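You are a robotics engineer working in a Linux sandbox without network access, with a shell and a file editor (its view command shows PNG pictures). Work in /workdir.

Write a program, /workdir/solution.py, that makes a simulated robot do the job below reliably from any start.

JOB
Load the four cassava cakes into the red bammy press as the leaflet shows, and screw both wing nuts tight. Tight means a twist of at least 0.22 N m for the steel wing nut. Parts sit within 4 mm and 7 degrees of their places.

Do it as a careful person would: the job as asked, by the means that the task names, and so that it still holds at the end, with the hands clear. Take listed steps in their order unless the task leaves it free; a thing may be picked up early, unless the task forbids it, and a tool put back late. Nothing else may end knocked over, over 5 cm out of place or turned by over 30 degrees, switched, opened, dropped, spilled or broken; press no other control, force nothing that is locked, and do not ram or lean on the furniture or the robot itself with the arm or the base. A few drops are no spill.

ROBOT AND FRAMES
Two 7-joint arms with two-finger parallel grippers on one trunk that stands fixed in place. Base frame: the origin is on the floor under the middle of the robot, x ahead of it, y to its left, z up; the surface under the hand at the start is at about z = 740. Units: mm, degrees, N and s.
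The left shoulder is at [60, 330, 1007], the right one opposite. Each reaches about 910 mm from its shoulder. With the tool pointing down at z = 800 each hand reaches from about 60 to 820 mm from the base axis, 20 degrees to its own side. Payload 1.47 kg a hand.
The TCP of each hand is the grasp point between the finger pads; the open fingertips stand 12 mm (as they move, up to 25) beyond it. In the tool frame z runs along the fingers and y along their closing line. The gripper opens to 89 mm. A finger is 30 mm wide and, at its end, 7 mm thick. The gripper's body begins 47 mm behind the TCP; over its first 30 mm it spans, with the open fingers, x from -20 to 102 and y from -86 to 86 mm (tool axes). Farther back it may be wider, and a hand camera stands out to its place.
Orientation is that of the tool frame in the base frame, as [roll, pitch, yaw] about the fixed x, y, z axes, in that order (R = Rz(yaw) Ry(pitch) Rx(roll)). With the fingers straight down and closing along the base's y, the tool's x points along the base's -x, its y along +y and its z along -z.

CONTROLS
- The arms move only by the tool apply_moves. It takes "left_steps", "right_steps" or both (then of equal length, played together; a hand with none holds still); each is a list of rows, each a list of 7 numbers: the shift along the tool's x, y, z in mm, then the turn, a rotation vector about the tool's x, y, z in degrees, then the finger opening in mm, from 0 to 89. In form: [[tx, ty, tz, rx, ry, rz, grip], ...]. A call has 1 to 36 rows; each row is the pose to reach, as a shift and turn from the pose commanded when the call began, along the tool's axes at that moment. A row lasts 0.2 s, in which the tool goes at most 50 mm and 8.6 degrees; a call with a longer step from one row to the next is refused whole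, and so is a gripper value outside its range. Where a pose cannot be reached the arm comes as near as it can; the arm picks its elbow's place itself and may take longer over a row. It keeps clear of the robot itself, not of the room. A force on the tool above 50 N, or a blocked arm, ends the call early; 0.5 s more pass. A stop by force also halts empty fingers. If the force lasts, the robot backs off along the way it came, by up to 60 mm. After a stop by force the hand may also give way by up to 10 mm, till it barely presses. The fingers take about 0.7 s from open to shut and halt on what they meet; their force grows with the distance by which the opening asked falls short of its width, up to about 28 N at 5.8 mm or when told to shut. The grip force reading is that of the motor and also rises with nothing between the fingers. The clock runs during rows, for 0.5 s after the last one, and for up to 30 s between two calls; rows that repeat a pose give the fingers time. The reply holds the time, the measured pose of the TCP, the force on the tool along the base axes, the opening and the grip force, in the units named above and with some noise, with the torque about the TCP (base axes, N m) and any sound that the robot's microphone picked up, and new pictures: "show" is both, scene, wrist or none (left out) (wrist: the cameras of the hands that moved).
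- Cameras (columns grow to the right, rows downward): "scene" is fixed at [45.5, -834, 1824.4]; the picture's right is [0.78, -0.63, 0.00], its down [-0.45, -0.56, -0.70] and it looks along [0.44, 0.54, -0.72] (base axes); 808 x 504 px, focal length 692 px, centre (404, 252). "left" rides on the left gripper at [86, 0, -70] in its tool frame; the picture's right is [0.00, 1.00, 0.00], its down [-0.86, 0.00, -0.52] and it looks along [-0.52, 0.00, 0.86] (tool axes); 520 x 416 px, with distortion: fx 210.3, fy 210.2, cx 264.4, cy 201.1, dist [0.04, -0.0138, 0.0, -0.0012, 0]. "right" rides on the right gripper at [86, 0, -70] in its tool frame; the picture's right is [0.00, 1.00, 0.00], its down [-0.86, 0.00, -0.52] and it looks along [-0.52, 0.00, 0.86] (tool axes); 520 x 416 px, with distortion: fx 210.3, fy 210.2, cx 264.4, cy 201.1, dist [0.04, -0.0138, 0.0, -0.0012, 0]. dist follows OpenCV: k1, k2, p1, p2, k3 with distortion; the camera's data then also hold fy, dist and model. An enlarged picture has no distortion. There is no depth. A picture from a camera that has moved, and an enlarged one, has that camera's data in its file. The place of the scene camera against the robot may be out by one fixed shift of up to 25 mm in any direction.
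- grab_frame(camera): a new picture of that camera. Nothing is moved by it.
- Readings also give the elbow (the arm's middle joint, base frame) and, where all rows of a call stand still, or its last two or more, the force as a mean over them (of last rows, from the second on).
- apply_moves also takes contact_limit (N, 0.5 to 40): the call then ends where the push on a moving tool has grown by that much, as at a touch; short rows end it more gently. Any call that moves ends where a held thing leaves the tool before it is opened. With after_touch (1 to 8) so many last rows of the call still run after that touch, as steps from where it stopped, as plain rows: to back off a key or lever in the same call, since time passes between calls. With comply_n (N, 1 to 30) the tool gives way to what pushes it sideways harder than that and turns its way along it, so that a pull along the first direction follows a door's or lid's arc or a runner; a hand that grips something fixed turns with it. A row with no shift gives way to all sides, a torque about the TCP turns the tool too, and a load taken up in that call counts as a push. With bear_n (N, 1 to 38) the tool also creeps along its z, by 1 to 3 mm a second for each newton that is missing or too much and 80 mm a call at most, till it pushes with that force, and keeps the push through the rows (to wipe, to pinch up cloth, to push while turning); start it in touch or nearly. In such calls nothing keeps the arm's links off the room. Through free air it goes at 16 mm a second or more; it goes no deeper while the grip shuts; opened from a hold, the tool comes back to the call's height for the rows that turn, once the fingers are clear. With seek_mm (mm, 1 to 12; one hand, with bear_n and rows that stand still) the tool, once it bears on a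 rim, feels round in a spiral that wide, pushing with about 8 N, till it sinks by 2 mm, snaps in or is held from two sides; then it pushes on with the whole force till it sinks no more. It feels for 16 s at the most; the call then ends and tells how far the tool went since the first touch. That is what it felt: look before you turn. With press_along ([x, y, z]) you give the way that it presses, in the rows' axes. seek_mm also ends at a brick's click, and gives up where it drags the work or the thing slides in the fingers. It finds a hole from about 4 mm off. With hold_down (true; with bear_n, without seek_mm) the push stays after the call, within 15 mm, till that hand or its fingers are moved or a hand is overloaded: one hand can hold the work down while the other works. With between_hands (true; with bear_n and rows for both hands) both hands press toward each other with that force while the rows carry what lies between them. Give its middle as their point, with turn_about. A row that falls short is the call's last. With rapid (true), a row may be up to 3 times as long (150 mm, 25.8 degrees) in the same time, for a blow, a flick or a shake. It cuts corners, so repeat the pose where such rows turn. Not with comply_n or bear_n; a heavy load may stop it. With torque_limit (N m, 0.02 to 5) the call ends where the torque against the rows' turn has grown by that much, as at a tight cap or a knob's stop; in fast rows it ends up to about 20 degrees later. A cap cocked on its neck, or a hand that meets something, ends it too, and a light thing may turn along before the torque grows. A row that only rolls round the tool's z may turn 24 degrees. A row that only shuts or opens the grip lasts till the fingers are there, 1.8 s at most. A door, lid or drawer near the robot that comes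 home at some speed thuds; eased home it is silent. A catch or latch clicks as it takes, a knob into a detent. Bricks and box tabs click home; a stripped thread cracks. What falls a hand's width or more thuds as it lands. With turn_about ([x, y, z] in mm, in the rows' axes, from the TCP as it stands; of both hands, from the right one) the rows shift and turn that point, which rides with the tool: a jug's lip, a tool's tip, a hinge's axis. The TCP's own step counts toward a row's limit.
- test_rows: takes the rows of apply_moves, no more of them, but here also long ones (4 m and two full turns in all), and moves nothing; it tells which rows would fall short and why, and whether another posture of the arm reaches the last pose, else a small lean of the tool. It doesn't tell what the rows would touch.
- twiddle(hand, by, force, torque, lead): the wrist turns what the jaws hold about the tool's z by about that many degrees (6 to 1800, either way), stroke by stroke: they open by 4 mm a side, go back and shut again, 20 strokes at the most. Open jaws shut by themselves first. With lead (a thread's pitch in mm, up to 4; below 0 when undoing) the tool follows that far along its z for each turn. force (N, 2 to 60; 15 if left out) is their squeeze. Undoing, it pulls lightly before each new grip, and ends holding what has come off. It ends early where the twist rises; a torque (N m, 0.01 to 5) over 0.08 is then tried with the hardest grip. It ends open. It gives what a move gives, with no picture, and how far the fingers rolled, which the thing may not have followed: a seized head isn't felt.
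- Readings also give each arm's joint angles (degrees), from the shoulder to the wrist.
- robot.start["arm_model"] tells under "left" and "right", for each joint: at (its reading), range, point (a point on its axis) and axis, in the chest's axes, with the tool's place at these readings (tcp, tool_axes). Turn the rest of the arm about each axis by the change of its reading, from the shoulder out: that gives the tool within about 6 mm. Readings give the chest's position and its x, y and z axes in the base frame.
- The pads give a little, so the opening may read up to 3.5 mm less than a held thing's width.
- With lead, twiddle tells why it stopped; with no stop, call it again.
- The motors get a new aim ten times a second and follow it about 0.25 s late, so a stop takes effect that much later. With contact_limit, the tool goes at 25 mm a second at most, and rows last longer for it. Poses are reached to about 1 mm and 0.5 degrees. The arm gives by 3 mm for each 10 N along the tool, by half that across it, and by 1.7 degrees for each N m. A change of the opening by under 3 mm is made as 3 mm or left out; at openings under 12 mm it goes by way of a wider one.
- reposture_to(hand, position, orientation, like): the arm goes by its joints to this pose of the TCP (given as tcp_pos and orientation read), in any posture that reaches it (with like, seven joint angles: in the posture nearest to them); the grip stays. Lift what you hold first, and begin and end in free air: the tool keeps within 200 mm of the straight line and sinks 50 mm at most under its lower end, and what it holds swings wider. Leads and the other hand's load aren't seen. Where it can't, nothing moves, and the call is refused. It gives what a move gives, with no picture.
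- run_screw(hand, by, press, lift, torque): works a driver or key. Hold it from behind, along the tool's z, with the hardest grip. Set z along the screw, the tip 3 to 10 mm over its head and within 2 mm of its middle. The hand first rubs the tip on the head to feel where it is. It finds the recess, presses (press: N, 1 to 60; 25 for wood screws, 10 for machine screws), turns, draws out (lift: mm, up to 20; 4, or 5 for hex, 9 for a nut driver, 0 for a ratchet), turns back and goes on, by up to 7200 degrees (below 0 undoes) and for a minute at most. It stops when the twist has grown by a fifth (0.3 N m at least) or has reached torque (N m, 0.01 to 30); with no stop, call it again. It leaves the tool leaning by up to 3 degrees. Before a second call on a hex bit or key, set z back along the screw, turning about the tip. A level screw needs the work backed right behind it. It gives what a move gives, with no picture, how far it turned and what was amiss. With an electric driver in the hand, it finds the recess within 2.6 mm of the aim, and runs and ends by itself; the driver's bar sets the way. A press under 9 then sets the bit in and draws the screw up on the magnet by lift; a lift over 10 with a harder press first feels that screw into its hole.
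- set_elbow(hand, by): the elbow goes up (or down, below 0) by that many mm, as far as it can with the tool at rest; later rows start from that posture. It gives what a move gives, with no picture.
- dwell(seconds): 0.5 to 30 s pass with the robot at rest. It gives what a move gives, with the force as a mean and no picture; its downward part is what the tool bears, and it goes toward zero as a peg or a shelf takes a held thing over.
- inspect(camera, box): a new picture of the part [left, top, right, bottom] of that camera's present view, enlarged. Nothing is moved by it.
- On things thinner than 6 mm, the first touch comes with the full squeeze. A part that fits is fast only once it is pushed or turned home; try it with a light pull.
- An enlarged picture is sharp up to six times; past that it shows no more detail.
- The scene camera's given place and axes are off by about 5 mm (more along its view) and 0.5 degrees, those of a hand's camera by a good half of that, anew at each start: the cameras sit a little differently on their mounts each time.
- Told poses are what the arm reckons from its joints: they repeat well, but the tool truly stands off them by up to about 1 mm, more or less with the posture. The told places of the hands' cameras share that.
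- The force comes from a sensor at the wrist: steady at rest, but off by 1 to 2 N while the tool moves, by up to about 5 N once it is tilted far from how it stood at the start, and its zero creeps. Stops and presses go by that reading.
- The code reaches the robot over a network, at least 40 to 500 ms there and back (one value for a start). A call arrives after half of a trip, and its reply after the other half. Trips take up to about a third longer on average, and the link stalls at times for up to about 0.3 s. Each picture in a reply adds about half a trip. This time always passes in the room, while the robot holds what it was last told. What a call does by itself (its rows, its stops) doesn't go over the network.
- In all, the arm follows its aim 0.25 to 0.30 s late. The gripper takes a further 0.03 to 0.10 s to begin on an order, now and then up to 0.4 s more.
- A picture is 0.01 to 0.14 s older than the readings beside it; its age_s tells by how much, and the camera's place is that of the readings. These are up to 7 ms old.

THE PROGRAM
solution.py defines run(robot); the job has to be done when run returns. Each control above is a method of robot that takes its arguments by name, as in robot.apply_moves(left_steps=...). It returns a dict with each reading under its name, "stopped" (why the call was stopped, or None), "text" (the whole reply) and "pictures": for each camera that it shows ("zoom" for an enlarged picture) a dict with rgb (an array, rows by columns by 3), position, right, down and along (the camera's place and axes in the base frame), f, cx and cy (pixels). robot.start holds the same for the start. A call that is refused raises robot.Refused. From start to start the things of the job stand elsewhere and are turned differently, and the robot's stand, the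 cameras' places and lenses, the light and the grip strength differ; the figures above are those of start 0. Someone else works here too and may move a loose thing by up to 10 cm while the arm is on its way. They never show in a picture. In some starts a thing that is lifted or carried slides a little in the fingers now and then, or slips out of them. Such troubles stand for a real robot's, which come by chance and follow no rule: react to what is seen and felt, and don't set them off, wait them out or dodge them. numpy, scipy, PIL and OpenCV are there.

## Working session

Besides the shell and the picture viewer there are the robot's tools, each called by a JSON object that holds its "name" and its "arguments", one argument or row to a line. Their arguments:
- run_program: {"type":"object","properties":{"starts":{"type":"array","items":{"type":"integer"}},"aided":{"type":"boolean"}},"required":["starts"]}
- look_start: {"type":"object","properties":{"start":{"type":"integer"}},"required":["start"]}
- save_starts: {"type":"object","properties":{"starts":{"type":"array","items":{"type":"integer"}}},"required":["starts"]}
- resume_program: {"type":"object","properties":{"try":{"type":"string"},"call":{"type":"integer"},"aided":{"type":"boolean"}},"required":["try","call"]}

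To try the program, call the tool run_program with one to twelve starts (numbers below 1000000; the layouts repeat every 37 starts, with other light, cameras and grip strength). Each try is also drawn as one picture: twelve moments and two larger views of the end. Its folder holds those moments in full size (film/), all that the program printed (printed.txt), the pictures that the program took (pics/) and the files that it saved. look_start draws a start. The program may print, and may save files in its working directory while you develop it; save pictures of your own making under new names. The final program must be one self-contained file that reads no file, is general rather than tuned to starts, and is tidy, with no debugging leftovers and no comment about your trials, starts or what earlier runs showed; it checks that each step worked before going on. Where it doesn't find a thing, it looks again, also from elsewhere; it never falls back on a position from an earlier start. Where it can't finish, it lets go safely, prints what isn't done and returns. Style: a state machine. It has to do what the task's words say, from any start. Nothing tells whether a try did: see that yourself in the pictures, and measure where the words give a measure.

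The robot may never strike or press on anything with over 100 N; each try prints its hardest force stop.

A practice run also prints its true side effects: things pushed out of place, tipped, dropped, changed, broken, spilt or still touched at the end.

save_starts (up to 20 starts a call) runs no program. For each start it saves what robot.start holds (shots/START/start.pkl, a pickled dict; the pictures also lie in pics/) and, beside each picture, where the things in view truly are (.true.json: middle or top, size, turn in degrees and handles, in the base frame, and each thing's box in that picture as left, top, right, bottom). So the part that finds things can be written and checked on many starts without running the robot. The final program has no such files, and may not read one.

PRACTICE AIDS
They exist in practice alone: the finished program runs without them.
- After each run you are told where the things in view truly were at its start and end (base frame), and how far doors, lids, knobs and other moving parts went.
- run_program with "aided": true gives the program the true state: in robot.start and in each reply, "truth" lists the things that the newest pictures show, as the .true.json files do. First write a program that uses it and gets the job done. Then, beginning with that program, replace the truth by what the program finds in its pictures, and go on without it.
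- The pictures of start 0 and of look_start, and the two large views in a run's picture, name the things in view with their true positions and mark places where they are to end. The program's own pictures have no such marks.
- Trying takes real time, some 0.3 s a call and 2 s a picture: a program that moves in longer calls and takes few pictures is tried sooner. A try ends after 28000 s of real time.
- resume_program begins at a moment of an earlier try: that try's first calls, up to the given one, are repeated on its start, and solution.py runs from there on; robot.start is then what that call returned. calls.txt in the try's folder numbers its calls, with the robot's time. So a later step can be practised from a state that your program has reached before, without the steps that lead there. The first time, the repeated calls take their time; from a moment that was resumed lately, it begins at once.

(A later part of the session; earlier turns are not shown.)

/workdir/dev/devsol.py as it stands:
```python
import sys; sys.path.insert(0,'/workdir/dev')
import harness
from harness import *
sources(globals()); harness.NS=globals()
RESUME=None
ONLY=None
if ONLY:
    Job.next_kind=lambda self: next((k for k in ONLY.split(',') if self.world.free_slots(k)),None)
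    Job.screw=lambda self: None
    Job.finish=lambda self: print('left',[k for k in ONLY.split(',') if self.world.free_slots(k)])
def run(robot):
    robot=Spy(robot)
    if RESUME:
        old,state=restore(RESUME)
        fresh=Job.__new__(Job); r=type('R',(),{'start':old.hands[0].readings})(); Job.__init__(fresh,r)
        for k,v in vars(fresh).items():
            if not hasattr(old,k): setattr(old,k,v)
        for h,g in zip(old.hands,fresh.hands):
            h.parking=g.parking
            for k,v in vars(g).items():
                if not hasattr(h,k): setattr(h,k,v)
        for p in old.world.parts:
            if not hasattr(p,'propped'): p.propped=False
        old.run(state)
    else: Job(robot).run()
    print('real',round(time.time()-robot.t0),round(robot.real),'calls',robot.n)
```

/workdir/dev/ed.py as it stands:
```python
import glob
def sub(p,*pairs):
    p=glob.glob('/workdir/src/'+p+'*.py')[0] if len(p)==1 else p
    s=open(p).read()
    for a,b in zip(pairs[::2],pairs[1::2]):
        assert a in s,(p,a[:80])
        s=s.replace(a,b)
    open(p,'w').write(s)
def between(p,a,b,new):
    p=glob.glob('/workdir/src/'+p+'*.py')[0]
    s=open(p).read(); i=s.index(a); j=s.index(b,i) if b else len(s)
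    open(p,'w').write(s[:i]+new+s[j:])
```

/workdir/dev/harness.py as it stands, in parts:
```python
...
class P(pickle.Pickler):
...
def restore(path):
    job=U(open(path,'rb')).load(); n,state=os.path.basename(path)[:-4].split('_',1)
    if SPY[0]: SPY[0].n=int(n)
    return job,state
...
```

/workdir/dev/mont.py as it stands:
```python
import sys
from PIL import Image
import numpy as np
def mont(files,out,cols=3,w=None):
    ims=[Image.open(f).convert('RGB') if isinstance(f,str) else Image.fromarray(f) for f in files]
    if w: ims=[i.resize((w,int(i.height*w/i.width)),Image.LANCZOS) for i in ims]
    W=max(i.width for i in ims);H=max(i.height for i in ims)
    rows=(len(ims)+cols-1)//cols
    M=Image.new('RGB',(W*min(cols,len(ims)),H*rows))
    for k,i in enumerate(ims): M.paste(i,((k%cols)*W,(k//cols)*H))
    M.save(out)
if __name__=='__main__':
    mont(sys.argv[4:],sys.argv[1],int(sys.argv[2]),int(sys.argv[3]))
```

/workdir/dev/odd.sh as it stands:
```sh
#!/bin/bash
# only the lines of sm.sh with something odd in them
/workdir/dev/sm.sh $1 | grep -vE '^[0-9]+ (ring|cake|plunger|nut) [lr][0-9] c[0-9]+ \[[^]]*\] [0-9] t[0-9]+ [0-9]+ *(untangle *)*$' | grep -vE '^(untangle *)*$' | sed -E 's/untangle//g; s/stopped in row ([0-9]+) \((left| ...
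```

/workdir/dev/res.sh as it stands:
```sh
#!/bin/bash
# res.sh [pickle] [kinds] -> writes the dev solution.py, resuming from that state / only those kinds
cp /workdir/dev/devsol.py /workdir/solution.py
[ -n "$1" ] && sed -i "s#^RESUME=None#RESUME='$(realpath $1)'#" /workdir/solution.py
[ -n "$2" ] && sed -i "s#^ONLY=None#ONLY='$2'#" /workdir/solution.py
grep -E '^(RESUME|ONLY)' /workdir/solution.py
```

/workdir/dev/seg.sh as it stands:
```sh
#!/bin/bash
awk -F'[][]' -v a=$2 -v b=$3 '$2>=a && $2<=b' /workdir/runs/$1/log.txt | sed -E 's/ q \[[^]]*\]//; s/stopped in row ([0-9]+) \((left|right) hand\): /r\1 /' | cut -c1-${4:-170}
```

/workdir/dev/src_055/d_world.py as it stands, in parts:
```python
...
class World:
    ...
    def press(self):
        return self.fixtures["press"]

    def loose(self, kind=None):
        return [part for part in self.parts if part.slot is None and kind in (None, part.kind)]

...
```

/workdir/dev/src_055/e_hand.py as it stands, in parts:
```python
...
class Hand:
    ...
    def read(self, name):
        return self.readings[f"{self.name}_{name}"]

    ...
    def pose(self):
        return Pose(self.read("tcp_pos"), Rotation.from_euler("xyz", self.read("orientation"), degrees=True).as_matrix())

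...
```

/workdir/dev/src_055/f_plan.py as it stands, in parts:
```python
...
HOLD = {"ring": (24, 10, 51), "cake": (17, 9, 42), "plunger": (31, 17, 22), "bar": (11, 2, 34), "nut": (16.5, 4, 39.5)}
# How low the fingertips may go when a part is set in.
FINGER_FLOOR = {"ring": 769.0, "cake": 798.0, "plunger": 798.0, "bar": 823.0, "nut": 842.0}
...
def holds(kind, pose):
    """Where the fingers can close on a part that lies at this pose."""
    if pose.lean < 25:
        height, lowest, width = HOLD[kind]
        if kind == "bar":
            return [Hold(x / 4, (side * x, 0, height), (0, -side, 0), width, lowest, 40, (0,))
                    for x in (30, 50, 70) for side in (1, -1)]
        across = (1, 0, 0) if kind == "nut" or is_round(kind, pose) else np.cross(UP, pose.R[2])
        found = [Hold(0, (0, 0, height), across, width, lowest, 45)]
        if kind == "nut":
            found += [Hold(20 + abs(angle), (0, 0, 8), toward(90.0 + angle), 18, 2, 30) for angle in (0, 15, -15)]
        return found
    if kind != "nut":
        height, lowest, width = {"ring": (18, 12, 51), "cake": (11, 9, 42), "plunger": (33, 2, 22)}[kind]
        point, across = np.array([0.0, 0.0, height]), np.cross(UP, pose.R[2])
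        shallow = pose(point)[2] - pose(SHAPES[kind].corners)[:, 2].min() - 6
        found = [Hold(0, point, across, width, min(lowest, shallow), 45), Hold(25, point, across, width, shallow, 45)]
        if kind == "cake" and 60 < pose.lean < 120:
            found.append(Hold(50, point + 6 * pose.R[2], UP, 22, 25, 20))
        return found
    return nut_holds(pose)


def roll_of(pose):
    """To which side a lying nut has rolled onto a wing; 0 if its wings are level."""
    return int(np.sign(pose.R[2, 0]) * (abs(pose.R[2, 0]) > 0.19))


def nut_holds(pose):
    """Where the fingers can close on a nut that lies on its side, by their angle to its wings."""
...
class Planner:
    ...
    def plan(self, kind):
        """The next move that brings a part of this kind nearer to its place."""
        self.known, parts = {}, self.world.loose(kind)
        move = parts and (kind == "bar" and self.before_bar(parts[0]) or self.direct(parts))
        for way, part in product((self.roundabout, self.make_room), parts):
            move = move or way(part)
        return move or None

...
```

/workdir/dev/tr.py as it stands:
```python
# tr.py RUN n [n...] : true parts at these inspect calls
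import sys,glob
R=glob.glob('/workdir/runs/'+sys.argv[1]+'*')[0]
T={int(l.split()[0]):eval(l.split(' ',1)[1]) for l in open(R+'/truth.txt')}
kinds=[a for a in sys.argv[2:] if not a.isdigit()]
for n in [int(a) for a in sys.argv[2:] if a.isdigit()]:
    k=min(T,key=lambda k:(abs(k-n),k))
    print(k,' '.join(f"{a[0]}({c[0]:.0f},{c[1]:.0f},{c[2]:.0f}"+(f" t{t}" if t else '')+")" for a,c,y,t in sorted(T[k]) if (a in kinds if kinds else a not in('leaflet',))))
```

```bash
cd /workdir && for d in 031_start113 046_start4016 047_start5032 047_start5036 047_start5039 056_start6003 056_start6009; do dev/sm.sh $d | grep -E "plunger [lr]N c[0-9]+ \[[^]]*\] 1[01][0-9] " -A1 | grep -v "^--" | sed -E 's/the fingers met something on their way to the plunger/MET/; s/slot@[^ ]*//g; s/ +/ /g'| cut -c1-130 | head -7; done; grep -n '"plunger":' src/b_shapes.py; sed -n 95,172p src/b_shapes.py
```

```text
241 plunger lN c55 [697 169 756] 111 t45 47 @248 TROUBLE stopped in row 29 (left hand): the held thing left the tool; the commande
252 missing [] 
252 plunger lN c44 [527 84 756 ] 112 t38 58 @256 TROUBLE MET; 
258 plunger lN c53 [527 85 756] 111 t45 47 pick@261:[0, 0, 0]False 
261 plunger lN c87 [525 88 756] 112 t38 58 held@272:0.87,[-4, -1, 1],14.5 @274 set down: left 0.1; 
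277 plunger r2 c19 [543 157 760 ] 0 t10 10 pick@280:[-1, -3, 0] 
223 plunger lN c78 [473 -109 757 ] 112 t30 47 untangle @233 TROUBLE stopped in row 10 (left hand): the held thing left the tool; t
237 missing [] 
242 plunger rN c30 [551 -283 756] 112 t5 5 held@251:0.83,[2, 1, 1],110.2 
256 plunger rN c52 [440 -431 756] 111 t30 58 held@264:0.94,[-1, 0, 3],22.2 
269 plunger r0 c20 [446 -427 760 ] 0 t5 5 
319 plunger rN c59 [701 -383 756] 112 t20 20 held@327:0.52,[-2, -2, -4],133.7 @327 new goal None [ 447.28 -397.37 778.88] 20; held
336 plunger rN c48 [446 -386 757] 115 t30 58 held@343:0.89,[-1, -2, 3],21.6 
348 plunger r0 c20 [455 -389 760 ] 0 t5 5 
248 plunger rN c34 [506 -248 756] 112 t10 10 held@255:0.87,[2, 1, 1],125.6 @255 new goal None [381.65 40.69 778.43] 10; held@257:0
262 plunger rN c45 [383 28 756 ] 111 t38 58 @269 TROUBLE stopped in row 24 (right hand): the held thing left the tool; the command
273 missing [] 
343 plunger lN c48 [558 196 757] 112 t30 58 pick@347:[-2, -8, 0] held@352:0.8,[-4, 1, 4],23.2 
357 plunger r2 c19 [548 190 760 ] 0 t10 10 untangle tgt@369:0.28,[2.5, 0.5, -0.1] @369 new goal None [446.3 192.2 785.61] 7; 
280 plunger rN c55 [405 -553 756 ] 112 t38 58 @286 TROUBLE MET; 
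288 plunger rN c62 [403 -555 756 ] 113 t45 47 pick@292:[-2, -5, 0] @294 TROUBLE MET; 
296 plunger rN c96 [402 -560 756] 112 t38 58 @304 TROUBLE MET; 
306 plunger rN c101 [404 -562 755] 111 t45 47 @313 TROUBLE MET; 
315 plunger rN c135 [405 -562 756] 112 t38 58 @321 TROUBLE MET; 
323 plunger rN c142 [407 -564 755] 112 t45 47 @329 TROUBLE MET; 
331 plunger rN c204 [408 -563 755] 112 t45 47 pick@333:[-1, -3, 0] @338 TROUBLE MET; 
158:    "plunger": Shape([drum(21.5, 0, 11), drum(11.0, 11, 38.7), drum(10.0, 11, 40)],
        corners = (wing * (side, 1))[::side]
        solids.append(prism(corners, -2.2, 2.2, axes=(0, 2, 1)))
        edges += [segment((a[0], y, a[1]), (b[0], y, b[1]))
                  for a, b in zip(corners, corners[1:]) for y in (-2.05, 2.05)]
    return Shape(solids, edges, [(9.0, 0, 12)])


def cake_shape(squeeze=1.0):
    """A cake; between the fingers it is narrower along its y."""
    scale, outline = np.array([1.0, squeeze, 1.0]), toward(np.arange(0.0, 360.0, 15.0))
    solids = [prism((outline * radius * scale)[:, :2], low, 22 - low) for radius, low in ((21, 1.5), (19.5, 0))]
    circles = (circle(19.45, 22), circle(19.45, 0), circle(20.9, 1.5))
    return Shape(solids, [(points * scale, unit(tangents * scale)) for points, tangents in circles],
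                 [(20.9, 1.5, 20.5)] if squeeze == 1 else ())


def bar_shape():
    edges = rectangle(172, 17, 0, 1, 5.0) + rectangle(172, 17, 18, 1, 5.0) + [circle(5.25, 18, x) for x in STUDS]
    return Shape([block((-172, 172), (-17, 17), (0, 18))], edges)


def rectangle(x, y, z, corner, spacing=6.0):
    """The straight parts of a level rectangle with round corners."""
    return ([segment((corner - x, side * y, z), (x - corner, side * y, z), spacing) for side in (1, -1)]
            + [segment((side * x, corner - y, z), (side * x, y - corner, z), spacing) for side in (1, -1)])


def press_shape():
    (x, y), plate, rim, tip = PLATE_HALF, PLATE_TOP - TABLE, RIM_TOP - TABLE, STUD_TOP - TABLE
    solids = [block((-x, x), (-y, y), (0, plate))]
    solids += [drum(30.5, plate, rim, seat) for seat in SEATS] + [drum(4.0, plate, tip, stud) for stud in STUDS]
    solids += [drum(7.5, plate, plate + 5, 165 * i, 36 * j) for i in (1, -1) for j in (1, -1)]
    return Shape(solids, [circle(r, rim, seat) for seat in SEATS for r in (26.25, 30.45)])


def tray_shape():
    half, top = TRAY_HALF, TRAY_TOP - TABLE
    whole = (-half, half)
    solids = [block(whole, whole, (0, TRAY_FLOOR - TABLE))]
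    for wall in ((-half, 5 - half), (half - 5, half)):
        solids += [block(wall, whole, (0, top)), block(whole, wall, (0, top))]
    return Shape(solids, rectangle(half, half, top - 1, 15))


def leaflet_shape():
    """The origin is the middle of its lower edge; y points to its back."""
    half = LEAFLET_WIDTH / 2
    top = np.array([0, LEAFLET_DEPTH / 2, LEAFLET_HEIGHT])
    solid = prism([(0, 0), (LEAFLET_DEPTH, 0), top[1:]], -half, half, axes=(1, 2, 0))
    ends = [np.array([x, 0, 1.0]) for x in (-half, half)]
    return Shape([solid], [segment(*ends, 8.0)] + [segment(end, end + top / 3, 4.0) for end in ends])


SHAPES = {
    "press": press_shape(),
    "plate": Shape(press_shape().solids[:1]),
    "tray": tray_shape(),
    "leaflet": leaflet_shape(),
    "ring": Shape([drum(25.5, 0, 36)], [circle(r, h) for r in (25.4, 22.4) for h in (0, 36)],
                  [(25.4, 0, 36)], bore=22.5),
    "cake": cake_shape(),
    "squeezed cake": cake_shape(0.91),
    "cake top": Shape([drum(19.5, 0, 22)], [circle(19.45, 22)]),
    "plunger": Shape([drum(21.5, 0, 11), drum(11.0, 11, 38.7), drum(10.0, 11, 40)],
                     [circle(21.5, 11), circle(21.5, 0), circle(10.9, 11), circle(10.9, 38.7)],
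                     [(21.5, 0, 11), (10.9, 11, 38)]),
    "bar": bar_shape(),
    "bar holes": Shape([block((-172, 172), (-17, 17), (0, 18))], [circle(5.25, 18, x) for x in STUDS]),
    "nut": nut_shape(),
    "seat": Shape([drum(30.5, -7, 0)], [circle(r, 0) for r in (26.25, 30.45)]),
    "stud": Shape([drum(4.0, -89, -1), drum(3.0, -1, 0)], [circle(3.0, 0)], [(4.0, -70, -2)]),
    "stud from above": Shape([drum(4.0, -89, -1), drum(3.0, -1, 0)], [circle(3.0, 0), circle(4.0, -1)]),
}


def fingertip(opening):
    """How far the fingertips stand beyond the TCP; the linkage lengthens as it shuts."""
    return float(np.sqrt(55.0 ** 2 - (opening / 2 - 9.0) ** 2) - 29.7)
```

```bash
cd /workdir && cat > /tmp/t.py <<'P'
exec(open('/workdir/dev/lib.py').read())
import glob
for R,n,kind in (('runs/056_start6002',254,'plunger'),('runs/056_start6010',119,'ring'),('runs/056_start6009',281,'plunger')):
    f=[f for f in sorted(glob.glob(R+'/st/*_choose.pkl'),key=os.path.getmtime) if int(os.path.basename(f).split('_')[0])<=n][-1]
    job=harness.restore(f)[0]
    W=job.world; P=job.planner; P.spoilt=[]
    c=[p for p in W.loose(kind) if not p.upright][0]
    print(f,c.middle,c.pose.axis,c.propped,W.press.p,W.fixtures['leaflet'].p)
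    t=time.time(); m=P.plan(kind)
    print(m and (m.part.kind,m.hand.name,round(m.cost),m.width,round(180-m.pick.lean),round(180-m.place.lean),m.pick.p,m.place.p),round(time.time()-t,1))
P
python /tmp/t.py 2>&1 | head -30
```

```text
runs/056_start6002/st/239_choose.pkl [ 730.32 -159.56  757.07] [-0.38  0.85 -0.36] False [ 662.98 -140.89  740.  ] [ 870.38 -138.62  740.  ]
('plunger', 'left', 24, 22, 20, 20, array([810.34, 177.67, 786.21]), array([ 659.24, -105.36,  828.21])) 0.1
runs/056_start6010/st/118_choose.pkl [ 843.54 -133.79  765.47] [ 0.2   0.98 -0.04] False [ 663.47 -142.34  740.  ] [ 869.37 -140.65  740.  ]
None 0.6
runs/056_start6009/st/280_choose.pkl [ 405.22 -553.22  756.9 ] [-0.43  0.82 -0.37] False [ 592.05 -282.63  740.  ] [ 804.54 -280.99  740.  ]
('plunger', 'right', 55, 22, 38, 58, array([ 395.8 , -535.45,  771.52]), array([ 421.31, -563.16,  783.55])) 0.2
```

```bash
cd /workdir && python - <<'P'
import sys; sys.path.insert(0,'dev')
from ed import *
between('f','''    if kind != "nut":
        height, lowest, width = {"ring": (18''','def roll_of','''    return nut_holds(pose) if kind == "nut" else lying_holds(kind, pose)


def lying_holds(kind, pose):
    """Where the fingers can close on a round part that lies on its side: across it, more or less deeply, or on its faces."""
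    found, foot = [], pose(SHAPES[kind].corners)[:, 2].min()
    for cost, height, lowest, width, steepest in LYING_HOLDS[kind]:
        point = np.array([0.0, 0.0, height])
        level = pose(point)[2] - foot
        found += [Hold(cost + extra, point, np.cross(UP, pose.R[2]), width, low, steepest)
                  for extra, low in ((0, min(lowest, level - 6)), (25, level - 6), (70, level - 0.3))]
    if kind != "plunger" and 60 < pose.lean < 120:
        found.append(Hold(50, point + 6 * pose.R[2], UP, 2 * height, level + 3, 20 if kind == "cake" else 45))
    return found


''')
sub('f','''# How low the fingertips may go when a part is set in.''','''# Of a part on its side: the cost of each grip, the same three measures, and the steepest tilt of the tool.
LYING_HOLDS = {"ring": [(0, 18, 12, 51, 45)], "cake": [(0, 11, 9, 42, 45)],
               "plunger": [(0, 33, 2, 22, 30), (70, 5.5, 12, 43, 45)]}
# How low the fingertips may go when a part is set in.''')
P
sed -i "s/6002',254/6002',277/" /tmp/t.py; python /tmp/t.py 2>&1 | head -30
```

```text
runs/056_start6002/st/276_choose.pkl [ 730.62 -158.85  756.83] [-0.36  0.86 -0.36] False [ 662.98 -140.89  740.  ] [ 870.34 -141.08  740.  ]
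('plunger', 'right', 174, 43, 5, 5, array([ 740.76, -182.98,  786.97]), array([ 479.69, -346.86,  787.19])) 2.2
runs/056_start6010/st/118_choose.pkl [ 843.54 -133.79  765.47] [ 0.2   0.98 -0.04] False [ 663.47 -142.34  740.  ] [ 869.37 -140.65  740.  ]
('ring', 'right', 85, 36, 30, 30, array([ 843.82, -133.85,  797.73]), array([603.74, 127.61, 798.45])) 1.1
runs/056_start6009/st/280_choose.pkl [ 405.22 -553.22  756.9 ] [-0.43  0.82 -0.37] False [ 592.05 -282.63  740.  ] [ 804.54 -280.99  740.  ]
('plunger', 'right', 158, 43, 38, 53, array([ 408.06, -558.56,  780.42]), array([ 424.72, -567.96,  768.64])) 0.8
```

```bash
cd /workdir && dev/res.sh runs/056_start6009/st/280_choose.pkl ring,cake,plunger
```

```text
RESUME='/workdir/runs/056_start6009/st/280_choose.pkl'
ONLY='ring,cake,plunger'
```

{"name": "resume_program", "arguments": {
  "try": "056_start6009",
  "call": 280,
  "aided": true
}}

```text
start 6009: the program ran to its end; ended at 652 s after 28 calls; force stops 0; side effects: none; picture: runs/057_start6009/film.png
truly, at the start (base frame, mm): press ring middle [528.0, 76.0, 758.0], turned 132.0 degrees; cassava cake middle [599.0, -589.0, 755.0], turned -115.0 degrees; wooden plunger middle [530.0, -78.0, 760.0], turned 97.0 degrees; press ring middle [603.0, 32.0, 758.0], turned -97.0 degrees; cassava cake middle [564.0, -661.0, 755.0], turned -115.0 degrees; wooden plunger middle [702.0, 74.0, 760.0], turned 50.0 degrees; press ring middle [792.0, 121.0, 758.0], turned -175.0 degrees; cassava cake middle [671.0, -623.0, 755.0], turned -115.0 degrees; wooden plunger middle [724.0, -343.0, 760.0], turned -87.0 degrees; press ring middle [691.0, -87.0, 758.0], turned -115.0 degrees; cassava cake middle [637.0, -695.0, 755.0], turned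 -115.0 degrees; wooden plunger middle [663.0, -390.0, 760.0], turned -117.0 degrees; press bar middle [447.0, -274.0, 749.0], turned -96.0 degrees; steel wing nut middle [659.0, -163.0, 749.0], turned 64.0 degrees; steel wing nut middle [683.0, -467.0, 751.0], turned -77.0 degrees
truly, at the end (base frame, mm): press ring middle [593.0, -249.0, 778.0], turned 100.0 degrees; wooden plunger middle [592.0, -183.0, 802.0], turned 87.0 degrees; press ring middle [593.0, -182.0, 778.0], turned -116.0 degrees; wooden plunger middle [592.0, -380.0, 802.0], turned -68.0 degrees; press ring middle [592.0, -381.0, 778.0], turned -175.0 degrees; wooden plunger middle [593.0, -248.0, 802.0], turned -77.0 degrees; press ring middle [593.0, -317.0, 778.0], turned -136.0 degrees; wooden plunger middle [593.0, -316.0, 802.0], turned -108.0 degrees; press bar middle [446.0, -274.0, 749.0], turned -96.0 degrees; steel wing nut middle [659.0, -163.0, 749.0], turned 64.0 degrees; steel wing nut middle [683.0, -467.0, 751.0], turned -77.0 degrees; blue enamel tray middle [618.0, -642.0, 746.0], turned -115.0 degrees; leaflet middle [892.0, -283.0, 873.0], turned -90.0 degrees
left []
real 52 48 calls 308
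```

```bash
cd /workdir && dev/sm.sh 057 | cut -c1-300; dev/res.sh runs/056_start6002/st/276_choose.pkl ring,cake,plunger
```

```text
== /workdir/runs/057_start6009

280 plunger rN c158 [405 -553 756 ] 112 t38 53 held@288:0.98,[0, 0, 3],19.4 
293 plunger r0 c20 [418 -557 760 ] 0 t5 5
RESUME='/workdir/runs/056_start6002/st/276_choose.pkl'
ONLY='ring,cake,plunger'
```

{"name": "resume_program", "arguments": {
  "try": "056_start6002",
  "call": 276,
  "aided": true
}}

```text
start 6002: the program ran to its end; ended at 709 s after 69 calls; force stops 0; side effects: none; picture: runs/058_start6002/film.png
truly, at the start (base frame, mm): press ring middle [582.0, -54.0, 758.0], turned 59.0 degrees; cassava cake middle [648.0, -390.0, 755.0], turned -104.0 degrees; wooden plunger middle [813.0, 178.0, 760.0], turned -4.0 degrees; press ring middle [562.0, 115.0, 758.0], turned -162.0 degrees; cassava cake middle [629.0, -468.0, 755.0], turned -104.0 degrees; wooden plunger middle [800.0, -70.0, 760.0], turned -86.0 degrees; press ring middle [582.0, 266.0, 758.0], turned -15.0 degrees; cassava cake middle [726.0, -410.0, 755.0], turned -104.0 degrees; wooden plunger middle [464.0, -270.0, 760.0], turned -17.0 degrees; press ring middle [676.0, 127.0, 758.0], turned -124.0 degrees; cassava cake middle [707.0, -487.0, 755.0], turned -104.0 degrees; wooden plunger middle [734.0, -255.0, 760.0], turned -78.0 degrees; press bar middle [486.0, -99.0, 749.0], turned -53.0 degrees; steel wing nut middle [778.0, 58.0, 749.0], turned -128.0 degrees; steel wing nut middle [785.0, -329.0, 751.0], turned -89.0 degrees
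truly, at the end (base frame, mm): press ring middle [663.0, -240.0, 778.0], turned 16.0 degrees; cassava cake middle [664.0, -108.0, 771.0], turned -86.0 degrees; wooden plunger middle [663.0, -108.0, 802.0], turned -24.0 degrees; press ring middle [664.0, -174.0, 778.0], turned 166.0 degrees; cassava cake middle [664.0, -172.0, 771.0], turned -140.0 degrees; wooden plunger middle [664.0, -174.0, 802.0], turned -65.0 degrees; press ring middle [663.0, -108.0, 778.0], turned -26.0 degrees; cassava cake middle [666.0, -43.0, 771.0], turned -64.0 degrees; wooden plunger middle [664.0, -240.0, 802.0], turned -18.0 degrees; press ring middle [664.0, -43.0, 778.0], turned -143.0 degrees; cassava cake middle [665.0, -241.0, 771.0], turned -76.0 degrees; wooden plunger middle [665.0, -42.0, 802.0], turned -58.0 degrees; press bar middle [486.0, -99.0, 749.0], turned -53.0 degrees; steel wing nut middle [778.0, 58.0, 749.0], turned -128.0 degrees; steel wing nut middle [785.0, -329.0, 751.0], turned -89.0 degrees; blue enamel tray middle [678.0, -439.0, 746.0], turned -104.0 degrees
Step 'fetch' did not work out: the fingers met something on their way to the plunger
Step 'fetch' did not work out: the fingers met something on their way to the plunger
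Step 'fetch' did not work out: the fingers met something on their way to the plunger
Step 'fetch' did not work out: the fingers met something on their way to the plunger
left []
real 141 128 calls 345
```

```bash
cd /workdir && dev/sm.sh 058 | cut -c1-300; dev/res.sh runs/056_start6010/st/118_choose.pkl ring
```

```text
== /workdir/runs/058_start6002

276 plunger rN c174 [730 -158 756] 111 t5 5 held@283:0.85,[-2, 0, 1],111.9 
288 plunger rN c45 [482 -319 756 ] 111 t30 58 @293 TROUBLE the fingers met something on their way to the plunger; 
295 plunger rN c68 [482 -321 756] 112 t30 47 @300 TROUBLE the fingers met something on their way to the plunger; 
302 plunger rN c86 [484 -321 756 ] 112 t30 58 @307 TROUBLE the fingers met something on their way to the plunger; 
309 plunger rN c108 [484 -322 756] 112 t30 47 @314 TROUBLE the fingers met something on their way to the plunger; 
316 plunger rN c125 [485 -323 756] 112 t30 58 held@324:0.89,[-1, 2, 3],22.1 
329 plunger r0 c20 [493 -314 760 ] 0 t5 5
RESUME='/workdir/runs/056_start6010/st/118_choose.pkl'
ONLY='ring'
```

{"name": "resume_program", "arguments": {
  "try": "056_start6010",
  "call": 118,
  "aided": true
}}

```text
start 6010: the program ran to its end; ended at 360 s after 42 calls; force stops 0; side effects: none; picture: runs/059_start6010/film.png
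truly, at the start (base frame, mm): press ring middle [616.0, 221.0, 758.0], turned -129.0 degrees; cassava cake middle [539.0, -430.0, 755.0], turned -90.0 degrees; wooden plunger middle [716.0, 129.0, 760.0], turned -85.0 degrees; press ring middle [627.0, 102.0, 758.0], turned -137.0 degrees; cassava cake middle [539.0, -510.0, 755.0], turned -90.0 degrees; wooden plunger middle [758.0, -49.0, 760.0], turned -114.0 degrees; press ring middle [722.0, 269.0, 758.0], turned 44.0 degrees; cassava cake middle [619.0, -430.0, 755.0], turned -90.0 degrees; wooden plunger middle [741.0, -177.0, 760.0], turned -52.0 degrees; press ring middle [545.0, 167.0, 758.0], turned 44.0 degrees; cassava cake middle [619.0, -510.0, 755.0], turned -90.0 degrees; wooden plunger middle [778.0, -266.0, 760.0], turned -104.0 degrees; press bar middle [451.0, -42.0, 749.0], turned -101.0 degrees; steel wing nut middle [776.0, 64.0, 751.0], turned -115.0 degrees; steel wing nut middle [778.0, -409.0, 749.0], turned -83.0 degrees
truly, at the end (base frame, mm): press ring middle [663.0, -174.0, 778.0], turned -102.0 degrees; cassava cake middle [539.0, -430.0, 755.0], turned -90.0 degrees; wooden plunger middle [716.0, 129.0, 760.0], turned -85.0 degrees; press ring middle [664.0, -42.0, 778.0], turned -146.0 degrees; cassava cake middle [539.0, -510.0, 755.0], turned -90.0 degrees; wooden plunger middle [515.0, 247.0, 760.0], turned -80.0 degrees; press ring middle [664.0, -109.0, 778.0], turned 4.0 degrees; cassava cake middle [619.0, -430.0, 755.0], turned -90.0 degrees; wooden plunger middle [515.0, -263.0, 760.0], turned -52.0 degrees; press ring middle [665.0, -240.0, 778.0], turned -6.0 degrees; cassava cake middle [619.0, -510.0, 755.0], turned -90.0 degrees; wooden plunger middle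 [778.0, -266.0, 760.0], turned -104.0 degrees; press bar middle [451.0, -42.0, 749.0], turned -101.0 degrees; steel wing nut middle [776.0, 64.0, 751.0], turned -115.0 degrees; steel wing nut middle [778.0, -409.0, 749.0], turned -83.0 degrees; leaflet middle [962.0, -141.0, 873.0], turned -90.0 degrees
left []
real 94 88 calls 160
```

```bash
cd /workdir && dev/sm.sh 059 | cut -c1-300
```

```text
== /workdir/runs/059_start6010

118 ring rN c85 [843 -133 765] 92 t30 30 held@125:0.92,[0, 0, 2],88.4 
130 ring lN c39 [600 127 766] 90 t30 58 
143 ring r1 c19 [605 125 758 ] 0 t5 5 untangle pick@149:[-1, 3, 0] tgt@154:0.88,[-0.4, 2.1, -0.2]
```

```bash
cd /workdir && python - <<'P'
import sys; sys.path.insert(0,'dev')
from ed import *
sub('f','[(0, 33, 2, 22, 30), (70, 5.5, 12, 43, 45)]','[(0, 33, 2, 22, 20), (10, 5.5, 12, 43, 45)]')
P
python /tmp/t.py 2>&1 | grep '^('; for s in 6000 6001 6003 6004 6006 6007 6008 6011; do dev/odd.sh 056_start$s | grep -vE "^[0-9]+ missing" | sed -E 's/(slot|tgt)@[^ ]*( [-0-9. ,]*\])?//g; s/ +/ /g' | cut -c1-170; done
```

```text
('plunger', 'right', 118, 43, 5, 5, array([ 740.76, -182.98,  786.97]), array([ 479.69, -346.86,  787.19])) 3.6
('ring', 'right', 85, 36, 30, 30, array([ 843.82, -133.85,  797.73]), array([603.74, 127.61, 798.45])) 1.4
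('plunger', 'right', 98, 43, 38, 53, array([ 408.06, -558.56,  780.42]), array([ 424.72, -567.96,  768.64])) 1.1
== /workdir/runs/056_start6000
149 cake r2 c16 [607 -585 755 ] 0 t0 0 held@161:0.59,[8, 3, 11],13.1 @161 TROUBLE the cake has left the fingers; held@162:0.55,[8, 2, 11],12.9 SEARCH@164 
168 cake lN c43 [404 -103 761] 90 t30 42 held@178:0.53,[1, 0, 1],17.7 SEARCH@183 
234 plunger r2 c20 [677 -56 760 ] 0 t5 5 @243 TROUBLE the plunger has left the fingers; SEARCH@245 
252 plunger rN c59 [613 -180 806] 80 t20 58 
292 bar r0 c20 [468 -306 749 ] 0 t0 0 @295 stud 1.0 40 [-1.18 -0.44 -0. ]; @296 stud 0.87 70 [-0.81 0.09 -0. ]; @310 wiggled: off [ 0.02 -0.01 -1.95]; 
326 nut rN c113 [491 -146 749] 92 t5 59 held@333:0.83,[-1, -1, 2],30.0 
338 nut r1 c1 [417 -87 751 ] 0 t0 0 sought:@349[-0.1, -0.4, -0.4] turn@389:1282/1277F turn@426:1164/1169F turn@448:674/669F turn@478:958/953F turn@491:230/516T turn@504:1
== /workdir/runs/056_start6001
51 ring l2 c16 [732 6 758 ] 0 t20 20 @56 TROUBLE the fingers missed the ring; SEARCH@58 
76 ring r1 c13 [576 53 758 ] 0 t0 0 @86 TROUBLE the ring has left the fingers; SEARCH@88 
105 ring rN c91 [691 -280 765] 90 t10 10 held@112:0.93,[0, 0, 1],90.5 
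117 ring rN c29 [412 28 765] 90 t30 58 
193 cake r2 c16 [489 -614 755 ] 0 t0 0 held@205:0.21,[2, 0, 4],7.2 @205 TROUBLE the cake has left the fingers; held@206:0.26,[3, -1, -2],5.7 SEARCH@208 
210 cake r2 c16 [469 -212 751 ] 0 t0 0 NUDGE@229 @235 nudged: height -0.3; 
295 bar r0 c25 [384 -257 749 ] 0 t0 0 @298 stud 1.0 40 [-0.63 0.96 -0. ]; @299 stud 0.94 48 [-0.8 -4.28 0. ]; @313 wiggled: off [ 0.36 -0.45 -2.2 ]; 
332 nut lN c39 [511 135 748] 88 t5 58 held@341:0.82,[-1, 0, 0],27.2 
346 nut r0 c5 [535 84 751 ] 0 t0 0 turn@390:755/750F turn@427:1272/1267F turn@454:847/842F turn@474:425/419F turn@492:367/362F turn@505:238/232F turn@528:518/874T turn@53
== /workdir/runs/056_start6003
64 ring l1 c20 [672 298 758 ] 0 t10 10 pick@67:[-3, -2, 0] @74 TROUBLE the ring has left the fingers; SEARCH@76 
83 ring rN c31 [654 -154 783] 13 t20 20 held@92:0.93,[0, 0, 0],12.0 
97 ring r0 c13 [352 45 758 ] 0 t0 0 
112 ring l1 c22 [608 233 758 ] 0 t10 10 @118 TROUBLE the fingers missed the ring; SEARCH@120 
135 cake r1 c16 [606 -503 755 ] 0 t5 5 pick@139:[2, 4, 0] 
153 cake r0 c17 [647 -394 755 ] 0 t0 0 held@167:0.19,[0, 0, 4],1.3 @167 TROUBLE the cake has left the fingers; held@168:0.2,[0, 0, 4],2.0 SEARCH@170 
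211 cake rN c58 [675 -318 761] 82 t0 58 pick@214:[0, 0, 0]False SEARCH@214 
220 cake rN c62 [676 -318 759] 31 t30 53 held@230:0.66,[6, 0, 0],5.7 @230 new goal None [ 441.4 -533.83 770.24] 38; held@232:0.67,[1, 0, 0],9.1 
238 cake r3 c16 [451 -527 751 ] 0 t0 0 pick@240:[-4, -1, 0] 
270 plunger r2 c20 [508 118 760 ] 0 t5 5 lowered:@279[0.5, 0.3, 12.6] sought:@280[-0.4, -4.9, -7.4] SEARCH@284 
343 plunger lN c48 [558 196 757] 112 t30 58 pick@347:[-2, -8, 0] held@352:0.8,[-4, 1, 4],23.2 
357 plunger r2 c19 [548 190 760 ] 0 t10 10 @369 new goal None [446.3 192.2 785.61] 7; 
376 ring r2 c15 [531 -47 758 ] 0 t0 0 
403 bar r0 c20 [442 -98 749 ] 0 t0 0 @405 stud 1.0 40 [ 0.24 2.72 -0. ]; @406 stud 0.92 71 [ 0.27 1.59 -0. ]; pick@408:[-3, -1, 0] @418 wiggled: off [ 0.08 -0.41 -1.73]; 
421 nut lN c42 [684 210 748] 92 t10 58 held@429:0.87,[-2, 0, 2],21.2 
434 nut l1 c4 [632 197 751 ] 0 t0 0 
449 nut rN c68 [751 -316 749] 89 t5 58 held@457:0.89,[0, -1, 2],37.4 
462 nut r0 c4 [451 -171 751 ] 0 t0 0 turn@504:779/774F turn@535:941/936F turn@568:984/979F turn@609:1339/1428T turn@624:267/1083T turn@634:24/703T REVIEW@636 
== /workdir/runs/056_start6004
63 ring l3 c23 [747 188 758 ] 0 t30 30 @74 TROUBLE the ring has left the fingers; SEARCH@76 
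83 ring rN c64 [668 -95 789] 70 t5 58 held@93:0.97,[0, 1, 0],17.4 
233 plunger r2 c21 [781 -159 760 ] 0 t20 20 @242 TROUBLE the plunger has left the fingers; SEARCH@244 
278 bar r0 c20 [483 -136 749 ] 0 t0 0 @281 stud 0.95 40 [ 0.57 -0.76 -0. ]; @282 stud 0.98 47 [-0.06 -6.6 -0. ]; @295 wiggled: off [ 0.34 -0.44 -1.41]; 
311 nut lN c42 [627 151 749] 89 t5 58 held@322:0.88,[-2, 0, 2],27.4 
327 nut r1 c6 [606 115 751 ] 0 t5 5 turn@375:1027/1022F turn@411:1154/1150F turn@432:517/512F turn@457:780/775F turn@477:415/410F turn@491:353/539T turn@501:52/669T turn@
== /workdir/runs/056_start6006
65 ring r2 c13 [442 61 758 ] 0 t0 0 @77 TROUBLE the ring has left the fingers; SEARCH@79 
85 ring rN c13 [592 -110 778 ] 0 t0 0 
97 ring rN c57 [589 -167 789] 77 t45 32 
169 cake r1 c16 [605 -533 755 ] 0 t0 0 @179 TROUBLE the fingers missed the cake; SEARCH@181 
291 bar r0 c20 [466 -232 749 ] 0 t0 0 @293 stud 0.97 40 [ 1.4 -1.21 -0. ]; @294 stud 0.9 71 [ 1.35 -1.89 -0. ]; @308 wiggled: off [ 0.34 -0.1 -1.86]; 
326 nut lN c83 [717 -3 748] 90 t10 22 held@335:0.88,[-1, 0, 1],122.0 
340 nut lN c114 [594 93 748] 91 t5 59 held@351:0.23,[4, 1, 7],21.5 
355 nut r0 c0 [576 81 751 ] 0 t0 0 @367 TROUBLE the nut has left the fingers; SEARCH@369 
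371 nut rN c146 [532 -429 749] 90 t30 30 held@378:0.43,[3, -2, -2],90.4 
382 nut lN c217 [438 -328 748] 92 t38 44 held@391:0.74,[2, -1, 1],22.9 
396 nut r0 c2 [406 -115 751 ] 0 t0 0 pick@400:[0, 0, 0]False 
400 nut lN c149 [395 -138 747 ] 123 t30 58 held@409:0.9,[-2, 1, 1],32.8 
414 nut r0 c5 [420 -118 751 ] 0 t0 0 turn@458:1117/1113F turn@497:1243/1238F turn@519:506/501F turn@549:1031/1082T turn@566:462/763T turn@575:24/456T REVIEW@577
== /workdir/runs/056_start6007
81 ring r0 c22 [610 208 758 ] 0 t20 20 held@88:0.87,[3, 0, 4],1.4 
167 plunger r0 c19 [741 -236 760 ] 0 t10 10 held@176:0.8,[0, 0, 1],3.3 
181 plunger r1 c21 [780 -98 760 ] 0 t20 20 @190 TROUBLE the plunger has left the fingers; SEARCH@192 
199 plunger r1 c30 [685 -170 817] 1 t10 10 held@207:0.87,[-2, -1, 6],1.8 
215 plunger l3 c20 [749 180 760 ] 0 t10 10 pick@218:[-3, -1, 0] 
231 plunger l2 c22 [763 31 760 ] 0 t20 20 pick@233:[-1, -4, 0] held@238:0.63,[4, 1, 1],7.6 @238 new goal 2 [ 661.9 -104.55 828.96] 12; held@240:0.85,[-4, 0, -2],8.1 @240 
249 bar r0 c18 [531 -151 749 ] 0 t0 0 @253 stud 1.0 40 [ 0.75 0.84 -0. ]; @254 stud 0.88 48 [ 0.41 -3.72 0. ]; @268 wiggled: off [-0.32 -0.82 -2.01]; 
271 nut r0 c10 [778 -325 751 ] 0 t5 5 sought:@284[0.7, -0.3, -2.4] 
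287 nut lN c104 [856 147 748] 89 t45 12 pick@291:[-4, -1, 0] held@296:0.83,[-1, 0, 1],127.9 
301 nut lN c110 [607 161 748] 91 t5 59 @310 TROUBLE the fingers missed the nut; SEARCH@312 
314 nut rN c158 [583 185 747] 123 t38 58 held@322:0.92,[0, 0, 3],21.3 
327 nut l1 c7 [489 68 751 ] 0 t0 0 @338 TROUBLE the nut has left the fingers; SEARCH@340 
342 nut l1 c9 [503 -46 751 ] 0 t0 0 turn@381:860/861F turn@417:1083/1077F turn@445:823/818F turn@469:686/681F turn@488:374/369F turn@507:338/333F turn@523:240/385T turn@5
== /workdir/runs/056_start6008
48 ring r1 c13 [402 28 758 ] 0 t0 0 
147 cake r3 c17 [593 -625 755 ] 0 t5 5 held@159:0.28,[18, -1, 3],24.0 @159 TROUBLE the cake has left the fingers; held@160:0.31,[11, 1, 12],14.0 SEARCH@162 
168 cake rN c3 [576 -111 807] 2 t0 0 
225 plunger r1 c22 [667 -86 760 ] 0 t10 10 @235 TROUBLE the plunger has left the fingers; SEARCH@237 
274 bar r0 c20 [438 -228 749 ] 0 t0 0 @276 stud 1.0 40 [ 0.01 2.15 -0. ]; @277 stud 0.96 46 [ 0.24 -5.52 -0. ]; @291 wiggled: off [-0.13 0.9 -1.15]; 
294 nut rN c75 [498 -470 748] 98 t5 58 held@301:0.88,[0, -1, 2],26.1 
321 nut lN c152 [767 101 748] 89 t10 61 held@330:0.9,[-1, 0, 1],38.2 
335 nut r0 c16 [604 94 751 ] 0 t0 0 pick@339:[0, 0, 0]False 
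339 nut lN c156 [615 108 748] 123 t38 58 held@347:0.93,[-1, 0, 0],25.3 
352 nut r0 c24 [596 86 751 ] 0 t0 0 sought:@366[0.2, 1.9, -2.4] turn@401:1208/1203F turn@439:1287/1282F turn@460:535/530F turn@491:807/802F turn@510:421/638T turn@519:133
== /workdir/runs/056_start6011
80 ring r0 c13 [453 48 758 ] 0 t0 0 @88 TROUBLE LEFT r6; SEARCH@90 
92 ring r0 c14 [456 54 758 ] 0 t0 0 @101 TROUBLE the ring has left the fingers; SEARCH@103 
110 ring rN c13 [615 -221 784] 0 t0 0 
152 cake r3 c16 [570 -420 755 ] 0 t0 0 
171 cake r1 c16 [459 -441 755 ] 0 t0 0 
218 plunger r3 c19 [702 -260 760 ] 0 t10 10 held@230:0.84,[-3, -1, -5],6.7 @230 new goal 3 [593.42 -42.79 824.06] 3; @231 TROUBLE the right arm fell 26 mm and 3 degrees s
271 bar r0 c20 [412 -184 749 ] 0 t0 0 @274 stud 1.0 40 [ 1.2 1.37 -0. ]; @275 stud 0.86 49 [ 1.15 -3.61 0. ]; held@282:0.96,[1, 0, 7],3.9 @289 wiggled: off [-0.35 -0.32 -
292 nut lN c39 [507 263 748] 90 t5 58 held@302:0.86,[-2, 1, 2],26.9 
325 nut rN c45 [686 -328 749] 90 t5 58 held@333:0.88,[-1, 0, 1],26.6 
338 nut r0 c4 [418 -114 751 ] 0 t0 0 turn@378:746/740F turn@416:1336/1331F turn@447:939/934F turn@472:809/804F turn@491:415/914T turn@505:156/804T turn@515:24/1065T REVIE
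```

```bash
cd /workdir && python dev/tr.py 056_start6003 76 112 135 153 238 270 284 343 376 403 ring | cut -c1-200; grep -nE "# (move|in slot ring|target|TROUBLE|missing|lowered|sought)" runs/056_start6003/log.txt | awk -F'[][]' '$2>=100 && $2<=152 || $2>=238 && $2<=290' | cut -d: -f2- | cut -c1-130
```

```text
78 r(608,234,758) r(628,-74,778) r(629,-7,778) r(656,-153,783 t13)
112 r(608,234,758) r(628,-74,778) r(629,-205,778) r(629,-7,778)
135 r(628,-139,778) r(628,-74,778) r(629,-205,778) r(629,-7,778)
153 r(628,-74,778) r(629,-205,778) r(629,-7,778) r(630,-140,778)
238 r(628,-74,778) r(629,-206,778) r(629,-7,778) r(630,-140,778)
270 r(628,-74,778) r(629,-206,778) r(629,-7,778) r(630,-140,778)
284 r(628,-76,843 t6) r(629,-206,778) r(629,-7,778) r(630,-140,778)
343 r(529,-50,758) r(629,-206,778) r(629,-7,778) r(630,-140,778)
376 r(529,-50,758) r(629,-206,778) r(629,-7,778) r(630,-140,778)
403 r(629,-206,778) r(629,-7,778) r(630,-140,778) r(630,-72,778)
[104] # target 0.97 70 [ 0.89  2.28 -0.18]
[109] # lowered: off [ 0.41 -0.19  0.12] lift 0.0
[112] # in slot ring 0 0.91 209 [1.64 2.06 0.42] lean 0.1
[112] # move ring left 1 22 [608.48 233.77 758.  ] 0 tilt 10 10
[118] # TROUBLE the fingers missed the ring
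[122] # in slot ring 1 0.0 0 [0. 0. 0.] lean 0.0
[122] # missing []
[122] # move ring left 1 23 [517.9  274.27 758.  ] 0 tilt 10 10
[129] # target 0.89 96 [ 0.51 -0.38 -0.06]
[132] # lowered: off [0.02 0.13 0.75] lift 0.0
[135] # in slot ring 1 0.93 212 [ 0.28 -0.09  0.3 ] lean 0.1
[135] # move cake right 1 16 [ 606.7  -503.05  755.  ] 0 tilt 5 5
[146] # target 0.83 167 [0.32 2.96 0.31]
[149] # lowered: off [ 0.19  0.11 -0.09] lift 28.6
[238] # move cake right 3 16 [ 451.05 -527.25  751.  ] 0 tilt 0 0
[247] # target 0.86 162 [0.01 3.05 0.38]
[251] # lowered: off [ 0.21 -0.15 -0.48] lift 28.5
[255] # target 0.92 183 [-0.19 -0.37  0.4 ]
[255] # move plunger right 3 20 [726.65 -56.34 760.  ] 0 tilt 10 10
[262] # target 0.82 131 [0.57 0.25 0.63]
[267] # lowered: off [-0.15  0.14 -2.09] lift 0.0
[270] # target 0.92 173 [ 0.63 -0.39  0.62]
[270] # move plunger right 2 20 [508.08 118.46 760.  ] 0 tilt 5 5
[277] # target 0.86 140 [0.63 0.11 0.29]
[279] # lowered: off [ 0.52  0.32 12.63] lift 0.0
[280] # sought: off [-0.38 -4.88 -7.37]
[284] # target 0.25 161 [-0.    0.24  0.14]
[286] # target 0.89 157 [-0.56  0.26  0.63]
[286] # target 0.87 167 [-0.49  0.05  0.67]
[286] # target 0.4 177 [0.02 1.12 0.14]
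[286] # missing ['plunger']
[288] # target 0.91 162 [ 0.47 -0.84  0.37]
[288] # target 0.94 178 [ 0.49 -0.82  0.41]
[288] # target 0.49 169 [-2.59  4.01 -0.26]
[288] # missing ['plunger']
```

```bash
cd /workdir && dev/seg.sh 056_start6003 275 284 200; python dev/tr.py 056_start6003 277 284 plunger cake | cut -c1-250; python - <<'P'
import cv2,numpy as np
R='runs/056_start6003/dbg/'
import os
ims=[cv2.resize(cv2.imread(R+f),(500,400)) for f in ('277.jpg','284.jpg','286.jpg') if os.path.exists(R+f)]
cv2.imwrite('view/t.png',np.hstack(ims))
P
```

```text
[275] r apply 3  t631 [508.7, 120.7, 784.1] [179.8, 5.0, 70.2] F [0.2, 0.1, 0.6] op 13.0 22.1 22.8 
[275] == carry real 716
[276] r apply 16  t635 [627.3, -73.1, 865.8] [179.9, 4.9, 49.4] F [0.2, 0.0, 0.0] op 13.0 22.1 22.7 
[276] == set_in real 721
[277] r inspect [152, 140, 372, 316]
[277] # held 0.8 141 [-0.78 -0.28  0.22] lean 0.8
[277] # target 0.86 140 [0.63 0.11 0.29]
[278] r apply 5  t637 [629.3, -72.3, 842.7] [-179.9, 4.5, 49.4] F [0.1, 0.1, 0.1] op 13.0 22.1 22.0 
[279] r apply 13 {'contact_limit': 4} t639 [629.7, -72.3, 838.9] [-179.8, 4.1, 49.5] F [0.3, -0.1, 0.0] op 13.0 22.1 22.7 r6 the force on the tool changed by as much as was asked; the commanded pose n
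[279] # lowered: off [ 0.52  0.32 12.63] lift 0.0
[280] r apply 2 {'bear_n': 4.5, 'seek_mm': 4} t658 [628.8, -77.5, 818.9] [-179.8, 3.7, 49.0] F [1.4, 1.4, 4.4] op 13.0 22.1 22.0 
[280]     {'stopped': None, 'clock': 658.1, 'the right tool went since the first touch': [-0.9, -5.4, -6.2]} T [0.0, -0.02, 0.01]
[280] # sought: off [-0.38 -4.88 -7.37]
[280] == release real 755
[281] r apply 1  t660 [628.5, -77.4, 819.2] [-179.8, 3.8, 49.0] F [0.3, 0.0, 0.7] op 30.1 31.9 0.1 
[282] r apply 9  t663 [627.9, -78.8, 876.6] [-179.9, 4.1, 49.1] F [0.1, 0.1, -0.5] op 30.1 31.9 0.0 
[283] r apply 2  t664 [628.5, -76.9, 879.5] [-179.7, 3.7, 49.1] F [0.0, 0.1, -0.5] op 30.1 31.9 0.1 
[283] == check real 763
[284] r inspect [179, 128, 339, 256]
[284] # target 0.25 161 [-0.    0.24  0.14]
[284] # in slot plunger 2 0.24 106 [ 1.48 -1.02 -0.2 ] lean 0.1
[284] == search real 764
277 c(628,-140,771) c(629,-73,771) c(629,-8,771) c(630,-206,771) p(520,-228,760) p(627,-74,842) p(629,-7,802) p(704,-230,760)
284 c(627,-76,771) c(628,-140,771) c(629,-8,771) c(630,-206,771) p(520,-228,760) p(628,-77,861 t1) p(629,-7,802) p(704,-230,760)
```

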